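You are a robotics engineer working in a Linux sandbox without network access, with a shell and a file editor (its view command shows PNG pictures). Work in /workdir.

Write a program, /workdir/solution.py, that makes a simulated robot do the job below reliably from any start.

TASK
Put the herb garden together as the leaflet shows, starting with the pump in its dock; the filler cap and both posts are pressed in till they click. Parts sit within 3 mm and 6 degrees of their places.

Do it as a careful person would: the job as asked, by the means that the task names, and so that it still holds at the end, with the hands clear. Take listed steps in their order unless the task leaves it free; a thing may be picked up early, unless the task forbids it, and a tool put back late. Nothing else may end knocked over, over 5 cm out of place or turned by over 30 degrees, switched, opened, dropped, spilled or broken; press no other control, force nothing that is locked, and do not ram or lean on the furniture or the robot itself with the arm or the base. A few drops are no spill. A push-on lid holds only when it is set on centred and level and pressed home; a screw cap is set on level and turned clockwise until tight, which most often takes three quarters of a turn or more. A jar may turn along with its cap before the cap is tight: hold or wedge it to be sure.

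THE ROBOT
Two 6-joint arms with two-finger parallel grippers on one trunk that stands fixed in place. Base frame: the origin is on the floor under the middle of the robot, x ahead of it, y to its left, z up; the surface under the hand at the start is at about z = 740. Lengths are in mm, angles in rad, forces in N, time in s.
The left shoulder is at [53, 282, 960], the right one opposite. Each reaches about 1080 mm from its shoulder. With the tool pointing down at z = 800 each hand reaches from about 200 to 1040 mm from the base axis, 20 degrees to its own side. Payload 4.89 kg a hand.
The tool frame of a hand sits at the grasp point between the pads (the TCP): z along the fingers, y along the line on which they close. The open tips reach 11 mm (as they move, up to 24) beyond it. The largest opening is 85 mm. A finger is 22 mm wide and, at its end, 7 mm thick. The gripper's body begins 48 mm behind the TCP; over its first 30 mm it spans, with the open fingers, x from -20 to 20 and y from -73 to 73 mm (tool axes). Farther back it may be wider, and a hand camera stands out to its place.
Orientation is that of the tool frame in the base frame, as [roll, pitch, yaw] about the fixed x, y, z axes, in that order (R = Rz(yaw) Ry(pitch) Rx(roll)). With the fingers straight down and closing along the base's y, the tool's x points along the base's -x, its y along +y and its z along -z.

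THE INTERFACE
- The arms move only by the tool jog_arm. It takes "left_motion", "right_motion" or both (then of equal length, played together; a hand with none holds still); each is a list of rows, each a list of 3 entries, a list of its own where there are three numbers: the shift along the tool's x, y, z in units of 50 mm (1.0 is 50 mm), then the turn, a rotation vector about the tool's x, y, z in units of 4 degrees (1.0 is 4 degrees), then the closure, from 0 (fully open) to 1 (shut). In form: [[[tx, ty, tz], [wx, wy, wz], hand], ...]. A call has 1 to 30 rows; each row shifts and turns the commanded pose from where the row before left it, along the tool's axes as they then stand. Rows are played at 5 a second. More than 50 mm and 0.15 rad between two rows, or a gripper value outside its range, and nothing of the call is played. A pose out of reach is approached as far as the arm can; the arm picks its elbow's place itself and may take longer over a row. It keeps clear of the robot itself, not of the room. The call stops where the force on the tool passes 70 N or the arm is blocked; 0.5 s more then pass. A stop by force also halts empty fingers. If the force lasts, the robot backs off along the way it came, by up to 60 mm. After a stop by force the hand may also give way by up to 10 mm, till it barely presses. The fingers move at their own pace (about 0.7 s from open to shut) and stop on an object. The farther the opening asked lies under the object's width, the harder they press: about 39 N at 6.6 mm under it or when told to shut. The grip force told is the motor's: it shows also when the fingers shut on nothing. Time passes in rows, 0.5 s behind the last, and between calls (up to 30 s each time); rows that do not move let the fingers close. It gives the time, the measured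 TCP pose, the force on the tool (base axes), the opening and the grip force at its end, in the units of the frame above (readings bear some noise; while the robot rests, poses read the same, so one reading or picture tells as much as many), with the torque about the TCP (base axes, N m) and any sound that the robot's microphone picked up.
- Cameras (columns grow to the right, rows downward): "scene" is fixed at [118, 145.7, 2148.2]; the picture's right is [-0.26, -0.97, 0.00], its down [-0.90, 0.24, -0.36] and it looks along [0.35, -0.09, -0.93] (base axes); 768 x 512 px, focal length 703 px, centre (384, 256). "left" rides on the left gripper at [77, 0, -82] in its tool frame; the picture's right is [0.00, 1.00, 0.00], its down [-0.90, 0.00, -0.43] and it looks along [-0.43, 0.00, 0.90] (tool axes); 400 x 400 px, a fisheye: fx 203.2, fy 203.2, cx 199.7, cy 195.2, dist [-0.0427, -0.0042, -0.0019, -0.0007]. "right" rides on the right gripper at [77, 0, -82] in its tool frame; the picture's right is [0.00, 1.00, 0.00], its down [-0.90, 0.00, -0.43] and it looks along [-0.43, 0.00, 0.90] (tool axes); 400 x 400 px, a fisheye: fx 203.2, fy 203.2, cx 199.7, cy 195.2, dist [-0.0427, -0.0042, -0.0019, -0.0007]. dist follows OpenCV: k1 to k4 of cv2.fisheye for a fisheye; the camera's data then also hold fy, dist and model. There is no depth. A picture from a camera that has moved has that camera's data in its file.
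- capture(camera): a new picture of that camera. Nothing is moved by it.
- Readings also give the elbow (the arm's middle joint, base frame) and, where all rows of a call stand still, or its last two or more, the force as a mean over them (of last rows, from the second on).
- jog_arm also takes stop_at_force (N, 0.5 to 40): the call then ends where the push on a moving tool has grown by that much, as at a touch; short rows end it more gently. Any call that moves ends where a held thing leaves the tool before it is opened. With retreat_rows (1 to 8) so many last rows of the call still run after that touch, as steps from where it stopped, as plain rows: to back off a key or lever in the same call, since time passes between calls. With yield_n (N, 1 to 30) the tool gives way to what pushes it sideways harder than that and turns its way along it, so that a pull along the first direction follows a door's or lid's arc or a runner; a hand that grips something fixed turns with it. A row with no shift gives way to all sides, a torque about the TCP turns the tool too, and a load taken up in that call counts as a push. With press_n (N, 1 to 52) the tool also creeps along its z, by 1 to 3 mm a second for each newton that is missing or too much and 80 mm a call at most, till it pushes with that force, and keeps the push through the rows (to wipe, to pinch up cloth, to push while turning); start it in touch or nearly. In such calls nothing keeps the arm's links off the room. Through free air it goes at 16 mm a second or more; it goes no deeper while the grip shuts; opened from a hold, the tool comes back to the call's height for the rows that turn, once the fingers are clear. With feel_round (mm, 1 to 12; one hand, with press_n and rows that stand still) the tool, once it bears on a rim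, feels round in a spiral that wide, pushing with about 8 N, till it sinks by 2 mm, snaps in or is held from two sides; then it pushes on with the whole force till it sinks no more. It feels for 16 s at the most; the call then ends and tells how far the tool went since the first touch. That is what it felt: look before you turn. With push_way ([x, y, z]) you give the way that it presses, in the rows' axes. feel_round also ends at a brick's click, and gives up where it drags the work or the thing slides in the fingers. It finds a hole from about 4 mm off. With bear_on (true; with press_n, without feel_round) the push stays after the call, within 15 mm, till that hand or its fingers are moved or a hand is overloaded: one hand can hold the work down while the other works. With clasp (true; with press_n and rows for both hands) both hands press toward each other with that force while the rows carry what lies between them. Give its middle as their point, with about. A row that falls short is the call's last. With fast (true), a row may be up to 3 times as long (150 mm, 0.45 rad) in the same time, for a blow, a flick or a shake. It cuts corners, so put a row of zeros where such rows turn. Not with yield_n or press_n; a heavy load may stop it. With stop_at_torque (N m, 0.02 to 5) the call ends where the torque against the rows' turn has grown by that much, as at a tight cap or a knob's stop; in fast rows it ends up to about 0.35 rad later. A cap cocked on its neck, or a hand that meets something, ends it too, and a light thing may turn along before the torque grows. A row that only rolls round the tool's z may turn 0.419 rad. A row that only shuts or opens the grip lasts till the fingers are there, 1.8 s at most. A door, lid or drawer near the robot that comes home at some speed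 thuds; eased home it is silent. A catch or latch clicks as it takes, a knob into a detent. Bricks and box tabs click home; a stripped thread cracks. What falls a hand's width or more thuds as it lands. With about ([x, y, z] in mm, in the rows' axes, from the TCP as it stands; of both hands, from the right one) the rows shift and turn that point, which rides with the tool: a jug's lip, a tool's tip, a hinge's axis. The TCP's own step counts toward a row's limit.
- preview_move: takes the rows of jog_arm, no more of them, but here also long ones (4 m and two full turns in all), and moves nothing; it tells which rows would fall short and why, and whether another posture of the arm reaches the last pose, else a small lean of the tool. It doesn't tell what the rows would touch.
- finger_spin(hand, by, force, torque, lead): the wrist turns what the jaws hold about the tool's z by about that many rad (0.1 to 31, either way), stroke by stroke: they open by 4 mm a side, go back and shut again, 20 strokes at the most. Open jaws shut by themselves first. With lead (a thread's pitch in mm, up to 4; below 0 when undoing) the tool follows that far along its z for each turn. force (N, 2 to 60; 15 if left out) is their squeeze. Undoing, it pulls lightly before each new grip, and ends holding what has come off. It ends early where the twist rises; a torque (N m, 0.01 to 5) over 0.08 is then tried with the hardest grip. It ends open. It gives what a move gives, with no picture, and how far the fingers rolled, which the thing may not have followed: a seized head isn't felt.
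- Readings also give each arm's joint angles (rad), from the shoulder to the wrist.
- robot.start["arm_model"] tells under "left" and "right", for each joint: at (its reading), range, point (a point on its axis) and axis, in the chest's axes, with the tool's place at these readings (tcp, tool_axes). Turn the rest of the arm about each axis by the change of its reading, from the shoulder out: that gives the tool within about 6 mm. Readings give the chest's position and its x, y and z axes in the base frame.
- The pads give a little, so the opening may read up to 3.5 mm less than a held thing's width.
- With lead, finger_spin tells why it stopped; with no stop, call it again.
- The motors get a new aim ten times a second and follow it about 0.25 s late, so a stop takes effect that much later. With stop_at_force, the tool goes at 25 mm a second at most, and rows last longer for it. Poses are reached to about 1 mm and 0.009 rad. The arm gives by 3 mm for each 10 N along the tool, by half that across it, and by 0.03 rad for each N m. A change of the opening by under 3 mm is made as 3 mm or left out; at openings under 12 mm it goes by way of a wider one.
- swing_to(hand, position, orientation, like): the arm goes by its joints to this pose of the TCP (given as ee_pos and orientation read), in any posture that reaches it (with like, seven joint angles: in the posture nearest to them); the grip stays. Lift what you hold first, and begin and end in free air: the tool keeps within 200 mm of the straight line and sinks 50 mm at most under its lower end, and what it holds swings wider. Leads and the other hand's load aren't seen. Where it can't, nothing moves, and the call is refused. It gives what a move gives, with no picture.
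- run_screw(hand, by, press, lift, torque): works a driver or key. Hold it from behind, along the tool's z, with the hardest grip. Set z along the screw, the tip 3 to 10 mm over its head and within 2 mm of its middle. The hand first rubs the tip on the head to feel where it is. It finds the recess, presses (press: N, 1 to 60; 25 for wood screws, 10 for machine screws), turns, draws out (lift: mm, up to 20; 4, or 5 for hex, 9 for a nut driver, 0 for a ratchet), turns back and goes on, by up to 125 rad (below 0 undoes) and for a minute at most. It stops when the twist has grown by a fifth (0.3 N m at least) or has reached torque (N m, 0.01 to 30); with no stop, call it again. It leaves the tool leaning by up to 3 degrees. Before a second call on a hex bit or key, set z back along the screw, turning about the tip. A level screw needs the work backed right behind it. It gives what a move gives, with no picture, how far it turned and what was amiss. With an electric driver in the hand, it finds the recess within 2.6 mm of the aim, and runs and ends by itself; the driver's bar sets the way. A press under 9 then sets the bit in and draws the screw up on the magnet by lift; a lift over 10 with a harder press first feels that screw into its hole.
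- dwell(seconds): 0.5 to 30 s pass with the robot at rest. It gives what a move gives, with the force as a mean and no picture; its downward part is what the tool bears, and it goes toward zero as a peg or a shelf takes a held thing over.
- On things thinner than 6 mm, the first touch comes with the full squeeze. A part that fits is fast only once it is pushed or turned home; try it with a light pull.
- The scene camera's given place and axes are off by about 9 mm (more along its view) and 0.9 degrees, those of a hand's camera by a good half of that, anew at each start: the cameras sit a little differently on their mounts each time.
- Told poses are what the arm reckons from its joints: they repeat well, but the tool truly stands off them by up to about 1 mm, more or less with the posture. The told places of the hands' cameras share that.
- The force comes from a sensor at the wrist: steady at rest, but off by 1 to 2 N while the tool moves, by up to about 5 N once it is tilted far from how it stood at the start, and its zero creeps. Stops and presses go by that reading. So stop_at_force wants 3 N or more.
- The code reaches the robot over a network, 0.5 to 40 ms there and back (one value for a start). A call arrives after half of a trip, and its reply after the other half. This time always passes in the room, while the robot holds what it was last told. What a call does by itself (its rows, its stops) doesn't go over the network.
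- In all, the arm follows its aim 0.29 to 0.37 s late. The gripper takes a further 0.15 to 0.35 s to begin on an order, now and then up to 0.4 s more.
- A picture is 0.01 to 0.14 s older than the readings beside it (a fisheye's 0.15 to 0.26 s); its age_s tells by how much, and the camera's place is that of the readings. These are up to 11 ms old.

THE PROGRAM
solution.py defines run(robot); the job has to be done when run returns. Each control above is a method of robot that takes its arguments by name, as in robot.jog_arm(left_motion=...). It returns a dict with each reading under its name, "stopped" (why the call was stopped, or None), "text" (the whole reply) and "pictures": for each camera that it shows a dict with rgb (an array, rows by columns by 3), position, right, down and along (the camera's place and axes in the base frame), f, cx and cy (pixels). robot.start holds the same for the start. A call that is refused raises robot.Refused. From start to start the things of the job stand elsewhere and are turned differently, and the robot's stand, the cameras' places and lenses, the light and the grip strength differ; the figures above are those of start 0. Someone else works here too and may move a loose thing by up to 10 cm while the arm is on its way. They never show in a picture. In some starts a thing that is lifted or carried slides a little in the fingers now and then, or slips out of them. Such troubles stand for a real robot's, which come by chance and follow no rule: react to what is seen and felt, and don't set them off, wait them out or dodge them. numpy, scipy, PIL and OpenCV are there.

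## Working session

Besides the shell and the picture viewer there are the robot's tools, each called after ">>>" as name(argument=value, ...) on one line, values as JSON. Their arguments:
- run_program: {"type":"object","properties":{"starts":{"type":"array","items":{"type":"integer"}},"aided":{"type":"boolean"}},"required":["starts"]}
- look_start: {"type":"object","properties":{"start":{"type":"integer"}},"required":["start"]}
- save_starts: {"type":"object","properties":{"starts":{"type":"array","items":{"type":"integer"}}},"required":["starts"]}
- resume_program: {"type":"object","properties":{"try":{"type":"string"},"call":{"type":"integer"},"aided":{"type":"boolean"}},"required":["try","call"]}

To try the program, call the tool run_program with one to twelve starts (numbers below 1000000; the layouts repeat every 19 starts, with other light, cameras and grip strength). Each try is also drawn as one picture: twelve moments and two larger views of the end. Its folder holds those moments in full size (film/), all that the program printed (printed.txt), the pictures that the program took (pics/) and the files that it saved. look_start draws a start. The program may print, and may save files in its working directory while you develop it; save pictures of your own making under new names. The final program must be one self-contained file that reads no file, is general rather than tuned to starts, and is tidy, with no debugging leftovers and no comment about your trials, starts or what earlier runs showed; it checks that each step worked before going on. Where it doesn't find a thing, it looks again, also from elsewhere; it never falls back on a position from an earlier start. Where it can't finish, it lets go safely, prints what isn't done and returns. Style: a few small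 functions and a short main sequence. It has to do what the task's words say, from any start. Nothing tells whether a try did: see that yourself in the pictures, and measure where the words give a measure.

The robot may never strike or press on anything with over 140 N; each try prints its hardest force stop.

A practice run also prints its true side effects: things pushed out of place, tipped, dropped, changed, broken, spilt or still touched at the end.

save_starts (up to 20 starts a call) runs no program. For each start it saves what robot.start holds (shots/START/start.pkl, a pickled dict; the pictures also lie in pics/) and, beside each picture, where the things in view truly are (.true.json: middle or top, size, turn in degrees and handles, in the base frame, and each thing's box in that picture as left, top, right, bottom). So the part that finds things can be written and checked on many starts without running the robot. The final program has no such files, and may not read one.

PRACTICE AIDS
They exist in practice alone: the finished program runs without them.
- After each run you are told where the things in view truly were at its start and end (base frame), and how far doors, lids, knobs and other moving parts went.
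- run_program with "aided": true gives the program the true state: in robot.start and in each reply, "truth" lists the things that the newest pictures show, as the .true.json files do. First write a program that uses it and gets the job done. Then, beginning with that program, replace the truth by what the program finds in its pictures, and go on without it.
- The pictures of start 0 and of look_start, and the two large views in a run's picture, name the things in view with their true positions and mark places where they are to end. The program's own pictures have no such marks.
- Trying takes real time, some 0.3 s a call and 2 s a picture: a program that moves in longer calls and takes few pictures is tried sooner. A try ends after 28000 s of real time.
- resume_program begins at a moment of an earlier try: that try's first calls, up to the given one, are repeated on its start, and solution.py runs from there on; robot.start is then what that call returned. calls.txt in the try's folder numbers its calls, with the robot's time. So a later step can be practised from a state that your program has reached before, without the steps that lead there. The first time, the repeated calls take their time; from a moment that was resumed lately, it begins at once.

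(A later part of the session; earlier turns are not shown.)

```bash
cd /workdir && ls && wc -l src/*
```

```text
dev
pics
runs
shots
solution.py
src
start0
tmp
   66 src/a_frames.py
  226 src/b_vision.py
  115 src/c_hand.py
  186 src/d_kit.py
  220 src/e_plan.py
  159 src/e_search.py
  452 src/f_bench.py
 1424 total
```

```bash
cd /workdir && OMP_NUM_THREADS=1 python dev/dr.py 024 2>&1 | tail -150
```

```text
== 024_start500
1 deck: l20w12 !deck does not go into its seat; hh F0(deck 868,254,761 0° m0.99) l30w12 OK
== 024_start501
== 024_start502
18 light: !light bar is not where it was; hh F0(ligh 810,371,751 0° m1.06) l30w40 OK !OPEN [] !real 949.403482913971 cpu 142.533509678
== 024_start503
0 pump: l0w40 r0w40 !pump slipped out of the fingers; hh F0(pump 647,-69,765 0° m1.00) r0w40 OK
11 dome: !dome slipped out of the fingers; hh F1(dome 722,-425,762 0° m0.98) r0w45 !dome does not go home; hhhhhhhh F2(dome 977,-66,769 53° m0.45) SET_ASIDE False NUDGE True !no hand could bring the dome to its seat; hhhhhhhh F3(dome 1007,-142,764 90° m0.46) r10w45 OK
13 dome: SET_ASIDE False NUDGE True !no hand could bring the dome to its seat; hhhhhh F4(dome 1006,-137,769 90° m0.53) SET_ASIDE False NUDGE True !no hand could bring the dome to its seat; hhhhhh F5(dome 1000,-136,764 90° m0.48) SET_ASIDE False NUDGE True !no hand could bring the dome to its seat; hhhhhh F6(dome 1008,-139,764 90° m0.47) SET_ASIDE False NUDGE True !no hand could bring the dome to its seat; hhhhhh F7(dome 1005,-139,752 88° m0.47) SET_ASIDE False NUDGE False !no hand could bring the dome to its seat; hhhhhh F8(dome 1004,-132,753 90° m0.54) SET_ASIDE False NUDGE False !no hand could bring the dome to its seat; hhh !right arm did not get through; hhhhhh F9(dome 1002,-139,752 107° m0.50) SET_ASIDE False NUDGE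 True !no hand could bring the dome to its seat; !OPEN [13, 14, 15, 16, 17, 18] !real 2159.122192621231 cpu 671.365987475
== 024_start504
12 dome: !dome slipped out of the fingers; hh F0(dome 789,-414,766 90° m0.89) r60w45 OK
17 post: l10w16 !post slipped out of the fingers; hhhhhh F1(post 771,221,754 90° m0.81) l50w16 OK
== 024_start505
1 deck: !deck slipped out of the fingers; hh F0(deck 695,328,760 0° m1.02) l0w12 OK
18 light: l20w40 !light bar does not go into its seat; hh F1(ligh 701,448,751 0° m1.00) l20w40 OK !OPEN [] !real 1146.2170495986938 cpu 174.99212697
== 024_start506
7 pellet: r10w27 !pellet slipped out of the fingers; hh F0(pell 740,-467,756 83° m1.05) r90w54 hh F1(pell 698,-184,751 83° m1.04) r60w27 hh F2(pell 696,-182,766 0° m1.02) r10w27 OK
17 post: l20w16 !post slipped out of the fingers; hh F3(post 923,111,758 87° m0.91) l110w16 hh F4(post 695,-185,749 90° m1.00) r40w16 OK
18 light: !fingers met something beside the light bar; hh F5(ligh 794,256,752 0° m0.95) !light bar slipped out of the fingers; hh F6(ligh 795,255,751 0° m0.95) l10w40 r20w40 OK !OPEN [] !real 1284.8982617855072 cpu 239.74349719
== 024_start507
17 post: !post slipped out of the fingers; hhhhhh F0(post 837,390,824 0° m0.54) l0w16 OK
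```

```bash
cd /workdir; cat src/a_frames.py src/b_vision.py src/c_hand.py
```

```text
"""Puts the herb garden together with the two hands and their cameras. Lengths in mm, angles in degrees."""
from collections import Counter
from contextlib import suppress
from copy import copy
from dataclasses import dataclass, field, replace
from functools import cache

import cv2
import numpy as np
from numpy.linalg import inv, norm
from scipy.ndimage import gaussian_filter1d, map_coordinates
from scipy.spatial.transform import Rotation


class Trouble(Exception):
    """A step did not work out."""


# ---------------------------------------------------------------- poses

def frame(x=0, y=0, z=0, yaw=0, pitch=0, roll=0):
    """A 4 x 4 pose, or a stack of them where the arguments are arrays."""
    values = np.stack(np.broadcast_arrays(x, y, z, yaw, pitch, roll), -1).astype(float)
    flat = values.reshape(-1, 6)
    poses = np.tile(np.eye(4), (len(flat), 1, 1))
    poses[:, :3, :3] = Rotation.from_euler('ZYX', flat[:, 3:], degrees=True).as_matrix()
    poses[:, :3, 3] = flat[:, :3]
    return poses.reshape(values.shape[:-1] + (4, 4))


def numbers(pose):
    """The arguments of frame that give this pose."""
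    (xx, _, _), (xy, _, _), (xz, yz, zz) = pose[:3, :3]
    return np.r_[pose[:3, 3], np.degrees([np.arctan2(xy, xx), np.arctan2(-xz, np.hypot(xx, xy)), np.arctan2(yz, zz)])]


def carry(pose, points):
    """Points given in a pose's own frame, in the frame around it."""
    return points @ np.swapaxes(pose[..., :3, :3], -1, -2) + pose[..., None, :3, 3]


def unit(vectors):
    return vectors / (norm(vectors, axis=-1, keepdims=True) + 1e-9)


def gap(a, b):
    return norm(a[:3, 3] - b[:3, 3])


def angle(a, b):
    """The angle between unit vectors."""
    return np.degrees(np.arccos((a * b).sum(-1).clip(-1, 1)))


def raised(poses, by):
    return frame(z=by) @ poses


def combinations(*axes):
    return [axis.ravel() for axis in np.meshgrid(*axes)]


UP = np.array([0., 0., 1.])
DOWN = frame(pitch=180)  # a tool with its fingers straight down and its camera toward the robot

RANDOM = np.random.default_rng(0)
# ---------------------------------------------------------------- seeing

UNSEEN, GREEN, WHITE, BLUE, RED, DARK, BLACK, GREY, WARM, BROWN, PALE = range(-1, 10)


def tints(rgb):
    """One map for each colour, bright where the picture has that colour."""
    r, g, b = rgb
    green = g - (r + b) / 2
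    dark = -90 * np.log(np.maximum(r, b) + 30)
    grey = -90 * np.log(g + 30) - 300 * np.hypot(r - b - 0.2 * g, 2 * (r + b - 2.04 * g)) / (g + 3)  # dark, with little colour
    warm = 300 * (r - g - 1) / (g + 20)
    brown = np.minimum(warm, 42 - 0.75 * r + 370 * (b - 0.57 * g) / (g + 20))  # darker and duller than wood
    pale = 3 * np.minimum.reduce([g - b, g - r + 15, 0.17 * g - green]) + 0.6 * g
    return np.stack([green, np.minimum(r, b), (b - r) / 2, (r - g) / 2, dark, dark, grey, warm, brown, pale])


def passes(rgb):
    """One map for each colour: 1 where the picture may have that colour, 0 where not, and less where it clearly has another."""
    r, g, b = rgb
    maps = np.ones((PALE + 1, *r.shape))
    maps[BLACK] = np.where((g < 110) & (g < np.maximum(r, b) + 9) & (abs(r - b - 0.06 * g - 7) < 0.22 * g + 17), 1, -0.5)
    maps[GREY] = (g < 120) & (abs(r - b - 0.1 * g) < 0.28 * g + 8)
    maps[BROWN] = (g < 130) & (b > 0.66 * g - 6) & (r > 1.11 * g - 3)
    maps[PALE] = (g < 200) & (r < 1.45 * g + 3) & (r > 0.78 * g - 3)
    return maps


def sample(maps, colours, pixels, order=1):
    return map_coordinates(maps, np.broadcast_arrays(colours, pixels[..., 1], pixels[..., 0]), order=order, cval=np.nan)


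def edges(colour, rings, hole=False, screen=(0, 0), core=(0, 0), density=1):
    """Points on the edges of a solid (or hole) whose corners lie in these level rings.

    A row holds the point, the normals of the two faces that meet there, the solid's colour, and twice a height
    and a radius: of a disc that may screen it from view, and of a core of its own colour, against which it does not show."""
    around, upward = np.roll(rings, -1, 1) - rings, np.diff(rings, axis=0)
    walls = unit(np.cross(around[:-1], upward)) * (-1 if hole else 1)
    lid = np.broadcast_to(UP, walls[:1].shape)
    faces = np.concatenate([-lid, walls, lid])
    groups = [(rings, around, faces[:-1], faces[1:]), (rings[:-1], upward, np.roll(walls, 1, 1), walls)]
    rows = []
    for group in groups[:1 if hole else 2]:
        for start, run, a, b in zip(*(part.reshape(-1, 3) for part in group)):
            count = int(density * norm(run) ** 0.6 / 1.6) + 1
            rows += [np.r_[start + run * (i + 0.5) / count, a, b, colour, screen, core] for i in range(count)]
    return np.array(rows)


def turned(colour, *profile, at=(0, 0), **options):
    """A round solid from pairs of height and radius."""
    turn = np.radians(np.arange(0, 360, 15))
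    rings = [np.c_[at[0] + r * np.cos(turn), at[1] + r * np.sin(turn), 0 * turn + z] for z, r in profile]
    return edges(colour, np.array(rings), **options)


def block(colour, length, width, foot, top, at=(0, 0), **options):
    corners = np.array([[1, -1], [1, 1], [-1, 1], [-1, -1]]) * (length / 2, width / 2) + at
    return edges(colour, np.array([np.c_[corners, [z] * 4] for z in (foot, top)]), **options)


class View:
    """A picture of a hand's camera, with the hand itself blanked out."""

    def __init__(self, hand, picture):
        self.hand, self.pose, self.lens, self.box = hand, hand.pose, picture, None
        blank = np.full(picture['rgb'].shape[:2], 1, np.uint8)
        cv2.circle(blank, (round(picture['cx']), round(picture['cy'])), round(picture['f']), 0, -1)
        for *centre, radius in gripper(hand.width):
            seen = carry(inv(hand.mount), np.array([centre]))
            size = picture['f'] * (radius + 4) / norm(seen)
            cv2.circle(blank, tuple(self.pixels(seen)[0].astype(int).tolist()), int(size), 1, -1)
        self.rgb = np.where(blank, np.nan, (picture['rgb'] * hand.gains).transpose(2, 0, 1))
        self.tints, self.passes = tints(self.rgb), passes(self.rgb)

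    def camera(self):
        return self.pose @ self.hand.mount

    def pixels(self, points):
        """Where points given in the camera's frame show in the picture."""
        lens, aside = self.lens, norm(points[..., :2], axis=-1, keepdims=True) + 1e-9
        off_axis = np.minimum(np.arctan2(aside, points[..., 2:]), 1.4)
        bent = off_axis * np.polyval([*lens['dist'][::-1], 1], off_axis ** 2)
        return points[..., :2] * bent / aside * (lens['f'], lens['fy']) + (lens['cx'], lens['cy'])

    def project(self, points):
        return self.pixels(carry(inv(self.camera()), points))

    def without(self, clouds, box):
        """The same view, blind to these clouds of points and to what is behind the walls of an open box.

        The box is a frame in which its rim lies at z = 0, with x and y from -1 to 1."""
        view, blank = copy(self), np.zeros(self.rgb.shape[1:], np.uint8)
        for points in clouds:
            cv2.fillConvexPoly(blank, cv2.convexHull(self.project(points).round().astype(np.int32)), 1)
        view.tints, view.box = np.where(blank, np.nan, self.tints), box
        return view

    def hidden(self, poses, i, points):
        """Which of the points, each given in the pose with its index, are behind a wall of the box."""
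        if self.box is None:
            return False
        spots, eye = carry((inv(self.box) @ poses)[i], points[:, None])[:, 0], (inv(self.box) @ self.camera())[:3, 3]
        at_rim = spots + (eye - spots) * (spots[:, 2:] / (spots[:, 2:] - eye[2])).clip(0)
        return (abs(spots[:, :2]).max(1) < 1) != (abs(at_rim[:, :2]).max(1) < 1)

    def outline(self, shape, poses):
        """The shape's outline at each pose: the pose's index, the points, their outward directions and colours."""
        eyes = (inv(poses) @ self.camera())[:, :3, 3]
        points, a, b = shape[:, :3], shape[:, 3:6], shape[:, 6:9]
        facing_a, facing_b = (eyes @ n.T - (points * n).sum(1) for n in (a, b))
        i, k = np.nonzero(facing_a * facing_b < 0)
        sight = eyes[i] - points[k]
        share = (shape[k, 10] - points[k, 2]) / sight[:, 2]
        shows = (share <= 0) | (norm(points[k, :2] + share[:, None] * sight[:, :2], axis=1) >= shape[k, 11])
        if shape[:, 13].any():
            shows &= norm(np.cross(points[k] - shape[k, 12:13] * UP, unit(sight)), axis=1) >= shape[k, 13]
        i, k = i[shows], k[shows]
        outward = unit(a[k] * abs(facing_b[i, k, None]) + b[k] * abs(facing_a[i, k, None]))
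        return i, points[k], outward, np.where(self.hidden(poses, i, points[k]), UNSEEN, shape[k, 9])


def balance(views, points):
    """The gains of red, green and blue that make the white thing at these points look the same in any light."""
    colours = [sample(view.rgb, np.arange(3)[:, None], view.project(points)) for view in views]
    colour = np.nanmedian(np.hstack(colours), axis=1) / views[0].hand.gains
    return np.nan_to_num(colour[1] / colour * (1.04, 1, 0.93), nan=1)


def changes(before, after, height):
    """The places at that height where two pictures of the fixed camera differ."""
    old, new = (np.log(cv2.GaussianBlur(picture['rgb'] + 30., (0, 0), 1.5)) for picture in (before, after))
    differs = norm(new - old - np.median(new - old, (0, 1)), axis=2) > 0.15
    _, _, blobs, centres = cv2.connectedComponentsWithStats(cv2.dilate(differs.astype(np.uint8), np.ones((5, 5))))
    aside = (centres - (after['cx'], after['cy']))[1:][blobs[1:, cv2.CC_STAT_AREA] > 60] / after['f']
    rays = after['along'] + aside @ [after['right'], after['down']]
    return after['position'] + rays * (height - after['position'][2]) / rays[:, 2:]


def match(shape, poses, views, probe=2.5):
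    """For each pose, the share of the shape's outline that shows with the right colour inside."""
    hits, seen, whole = np.zeros((3, len(poses)))
    for view in views:
        i, points, outward, colours = view.outline(shape, poses)
        pairs = points[:, None] + outward[:, None] * np.array([[-probe], [probe]])
        pixels = view.pixels(carry((inv(view.camera()) @ poses)[i], pairs))
        inner, outer = sample(view.tints, colours[:, None], pixels).T
        contrast = np.minimum(np.tanh((inner - outer) / 18), sample(view.passes, colours, pixels[:, 0], 0))
        hits += np.bincount(i, np.nan_to_num(contrast), len(poses))
        seen += np.bincount(i, np.isfinite(contrast), len(poses))
        whole += np.bincount(i, minlength=len(poses))
    return hits / np.maximum(seen, whole * min(0.5, 1.7 / len(views)) + 1)


def trace(shape, pose, view, reach):
    """Outline points of the shape, the edges seen within reach (pixels) of them, and the directions across."""
    _, points, outward, colours = view.outline(shape, pose[None])
    placed = inv(view.camera()) @ pose
    expected = view.pixels(carry(placed, points))
    across = unit(view.pixels(carry(placed, points + outward)) - expected)
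    steps = np.arange(-reach - 1.5, reach + 1.6, 0.1)
    profiles = sample(view.tints, colours[:, None], expected[:, None] + across[:, None] * steps[:, None])
    slopes = np.nan_to_num(-10 * gaussian_filter1d(profiles, 7, axis=1, order=1, mode='nearest'))
    offsets = steps[slopes.argmax(1)]
    good = (abs(offsets) < reach) & (slopes.max(1) > 3) & np.isfinite(profiles).all(1)
    return points[good], (expected + across * offsets[:, None])[good], across[good]


def fit(shape, pose, views, spread, mount_spread=(0,) * 6, reaches=(4, 2.5, 1.5, 1.5)):
    """The pose at which the shape's outline lies on the edges in the views.

    The spreads tell how far the pose and the camera's mount may be off; the mount is corrected too."""
    scale = np.r_[spread, mount_spread, 0.4]
    free, hand = np.nonzero(scale)[0], views[-1].hand
    first, mount, shifts = pose, hand.mount, np.zeros(len(scale))

    def apply(values):
        shifts[free] = values * scale[free]
        hand.mount = mount @ frame(*shifts[6:12])
        return frame(*shifts[:3]) @ first @ frame(0, 0, 0, *shifts[3:6])

    def misfit(values, traces):
        trial = apply(values)
        return np.concatenate([0.3 * values] + [
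            ((view.pixels(carry(inv(view.camera()) @ trial, points)) - found) * across).sum(1) + shifts[12]
            for view, (points, found, across) in zip(views, traces)])

    values = np.zeros(len(free))
    for reach in reaches:
        traces = [trace(shape, pose, view, reach) for view in views]
        errors, step = misfit(values, traces), np.zeros(len(free))
        slopes = np.array([misfit(values + 0.01 * axis, traces) - errors for axis in np.eye(len(free))]) / 0.01
        for _ in range(25):
            weighted = slopes / (1 + ((errors + step @ slopes) / (0.25 * reach)) ** 2)
            step = -np.linalg.solve(weighted @ slopes.T, weighted @ errors)
        values += step
        pose = apply(values)
    return pose


def thinned(shape, count):
    return shape[RANDOM.permutation(len(shape))[:count]]


def peaks(shape, poses, views, probe, count, apart):
    """Those of the poses that match best, at some distance from one another."""
    best = []
    for points, kept in ((thinned(shape, 70), max(3000, len(poses) // 8)), (thinned(shape, 350), len(poses))):
        scores = np.concatenate([match(points, poses[i:i + 1000], views, probe) for i in range(0, len(poses), 1000)])
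        order = np.argsort(-scores)[:kept]
        poses, scores = poses[order], scores[order]
    while len(best) < count and scores.max() > 0:
        best.append(poses[scores.argmax()])
        scores[norm(poses[:, :3, 3] - best[-1][:3, 3], axis=1) < apart] = 0
    return best


def climb(shape, pose, views, spread):
    """A pose near the given one that matches better, found by ever finer random trials."""
    shape, middle = thinned(shape, 500), shape[:, :3].mean(0)
    for share in np.geomspace(1, 0.2, 8):
        shifts = np.vstack([np.zeros(6), RANDOM.normal(size=(120, 6)) * spread * share]).T
        trials = frame(*shifts[:3]) @ pose @ frame(*middle, *shifts[3:]) @ frame(*-middle)
        pose = trials[match(shape, trials, views, 1.5 + 0.7 * share * spread[0]).argmax()]
    return pose
# ---------------------------------------------------------------- the hands

def tip(opening):
    """How far the finger tips reach beyond the TCP."""
    return np.sqrt(57.15 ** 2 - (opening / 2 - 5.4) ** 2) - 32.85


def gripper(opening):
    """Balls (centre and radius, in the tool's frame) that fill the fingers and the palm."""
    side, end = opening / 2, tip(opening)
    pads = [(x, side + 4, end - back, 4) for x in (-7, 0, 7) for back in (4, 12, 22, 33)]
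    links = [(side + 7, end - 14), (side + 12, end - 27), (side + 17, end - 39), (side + 23, end - 51),
             (side + 7, end - 45), (side / 2 + 10, end / 2 - 61), (side / 2 + 42, end - 67),
             (side / 3 + 51, -53 - side / 2.3), (side / 6 + 58, -63 - side / 1.8)]
    palm = [(x, y, -82, 20) for x in (-19, 19) for y in (8, 26)]
    balls = np.array(pads + [(x, y, z, 8) for x in (-6, 6) for y, z in links] + palm)
    return np.vstack([balls, balls * (1, -1, 1, 1)])


class Hand:
    """One arm with its gripper and camera."""

    def __init__(self, robot, side):
        self.robot, self.side, self.out = robot, side, 1 if side == 'left' else -1
        self.read(robot.start)
        self.aim, self.opening = self.pose, 85
        self.held, self.hold, self.span = None, None, 0  # the thing in the fingers, its pose in the tool's frame, its width
        self.clicked = False
        self.rest = frame(370, 400 * self.out, 1080) @ DOWN
        picture = robot.start['pictures'][side]
        camera = frame(*picture['position'])
        camera[:3, :3] = Rotation.from_matrix(np.c_[picture['right'], picture['down'], picture['along']]).as_matrix()
        self.mount, self.gains = inv(self.pose) @ camera, np.ones(3)

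    def read(self, reply):
        roll, pitch, yaw = np.degrees(reply[self.side + '_orientation'])
        self.pose = frame(*reply[self.side + '_ee_pos'], yaw, pitch, roll)
        self.width, self.force = reply[self.side + '_grip_width'], np.array(reply[self.side + '_force'])
        self.reply = reply

    def play(self, poses, **options):
        """Runs through the poses, one a row, and tells whether the call was stopped."""
        rows = []
        for last, pose in zip([self.aim, *poses], poses):
            step = inv(last) @ pose
            turn = Rotation.from_matrix(step[:3, :3]).as_rotvec(degrees=True)
            rows.append([list(step[:3, 3] / 50), list(turn / 4), 1 - self.opening / 85])
        try:
            self.read(self.robot.jog_arm(**{self.side + '_motion': rows}, **options))
        except self.robot.Refused as refusal:
            raise Trouble(f'the {self.side} arm refused to move: {refusal}') from refusal
        stopped, lag = self.reply['stopped'], numbers(inv(poses[-1]) @ self.pose)
        self.aim = poses[-1] @ frame(*lag * (1 if stopped or norm(lag) > 3 else 0.3))
        self.clicked |= 'snap' in str(self.reply.get('heard'))
        if self.held and ('left the tool' in str(stopped) or self.width < self.span - 7):
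            thing, self.held = self.held, None
            thing.lost = self.pose @ self.hold
            raise Trouble(f'the {thing.kind.name} slipped out of the fingers')
        return stopped

    def posture(self, poses):
        """For tool poses: balls that fill the arm, the reach to spare, the arm's bearing and the wrist's twist."""
        shoulder, along = np.array([60, 420 * self.out, 960]), poses[:, :3, 2]
        wrist = poses[:, :3, 3] - 242 * along - shoulder
        bearing = np.arctan2(wrist[:, 1], wrist[:, 0]) + self.out * np.arcsin(134 / norm(wrist[:, :2], axis=1).clip(134))
        across = np.c_[-np.sin(bearing), np.cos(bearing), 0 * bearing]
        link = unit(np.cross(along, across))
        joint = wrist - 100 * link + 134 * self.out * across
        span = norm(joint, axis=1, keepdims=True)
        ahead = (span ** 2 + 425 ** 2 - 392 ** 2) / (2 * span)
        elbow = unit(joint) * ahead + np.cross(unit(joint), across) * np.sqrt((425 ** 2 - ahead ** 2).clip(0))
        centres = [wrist + 130 * along, wrist + 65 * along, wrist, wrist - 100 * link, *np.linspace(joint, elbow, 6)]
        twist = np.arctan2(-(link * poses[:, :3, 1]).sum(1), -(link * poses[:, :3, 0]).sum(1))
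        spare = np.minimum(817 - span[:, 0], norm(wrist[:, :2], axis=1) - 270)
        return np.stack(centres, 1) + shoulder, spare, np.degrees(bearing), np.degrees(twist)

    def angles(self, pose):
        """A tool pose as numbers, with the yaw counted within the wrist's travel."""
        values = numbers(pose @ DOWN)
        _, _, bearing, twist = self.posture(pose[None])
        values[3] += 360 * np.round((bearing[0] + twist[0] - values[3]) / 360)
        return values

    def path(self, stops, step):
        """Poses at even steps from the present aim through the stops."""
        corners, poses = [self.angles(pose) for pose in [self.aim, *stops]], []
        for a, b in zip(corners, corners[1:]):
            count = int(np.ceil(max(norm(b[:3] - a[:3]) / step, abs(b[3:] - a[3:]).sum() / 7.5)))
            poses += list(frame(*np.linspace(a, b, count + 1).T) @ DOWN)[1:]
        return poses or [stops[-1]]

    def move(self, *stops):
        """Goes through the stops and comes to rest at the last."""
        for way in (stops, stops[-1:], stops[-1:]):
            poses = self.path(way, 25 if self.held else 40) + [stops[-1]] * 2
            for first in range(0, len(poses), 30):
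                rows = poses[first:first + 30]
                if self.play(rows) or gap(self.pose, rows[-1]) > 20 or norm(self.force) > 14:
                    raise Trouble(f'the {self.side} arm did not get through')
            if gap(self.pose, stops[-1]) < 4:
                return
        raise Trouble(f'the {self.side} arm fell short')

    def creep(self, target, step, force):
        """Goes slowly toward the target and tells whether it touched something on the way."""
        poses = self.path([target], max(step, gap(self.aim, target) / 27))
        return bool(self.play(poses + [target] * 2, stop_at_force=force))

    def grip(self, opening):
        self.opening = min(opening, 85)
        self.play([self.aim])

    def look(self):
        return View(self, self.robot.capture(camera=self.side)['pictures'][self.side])
```

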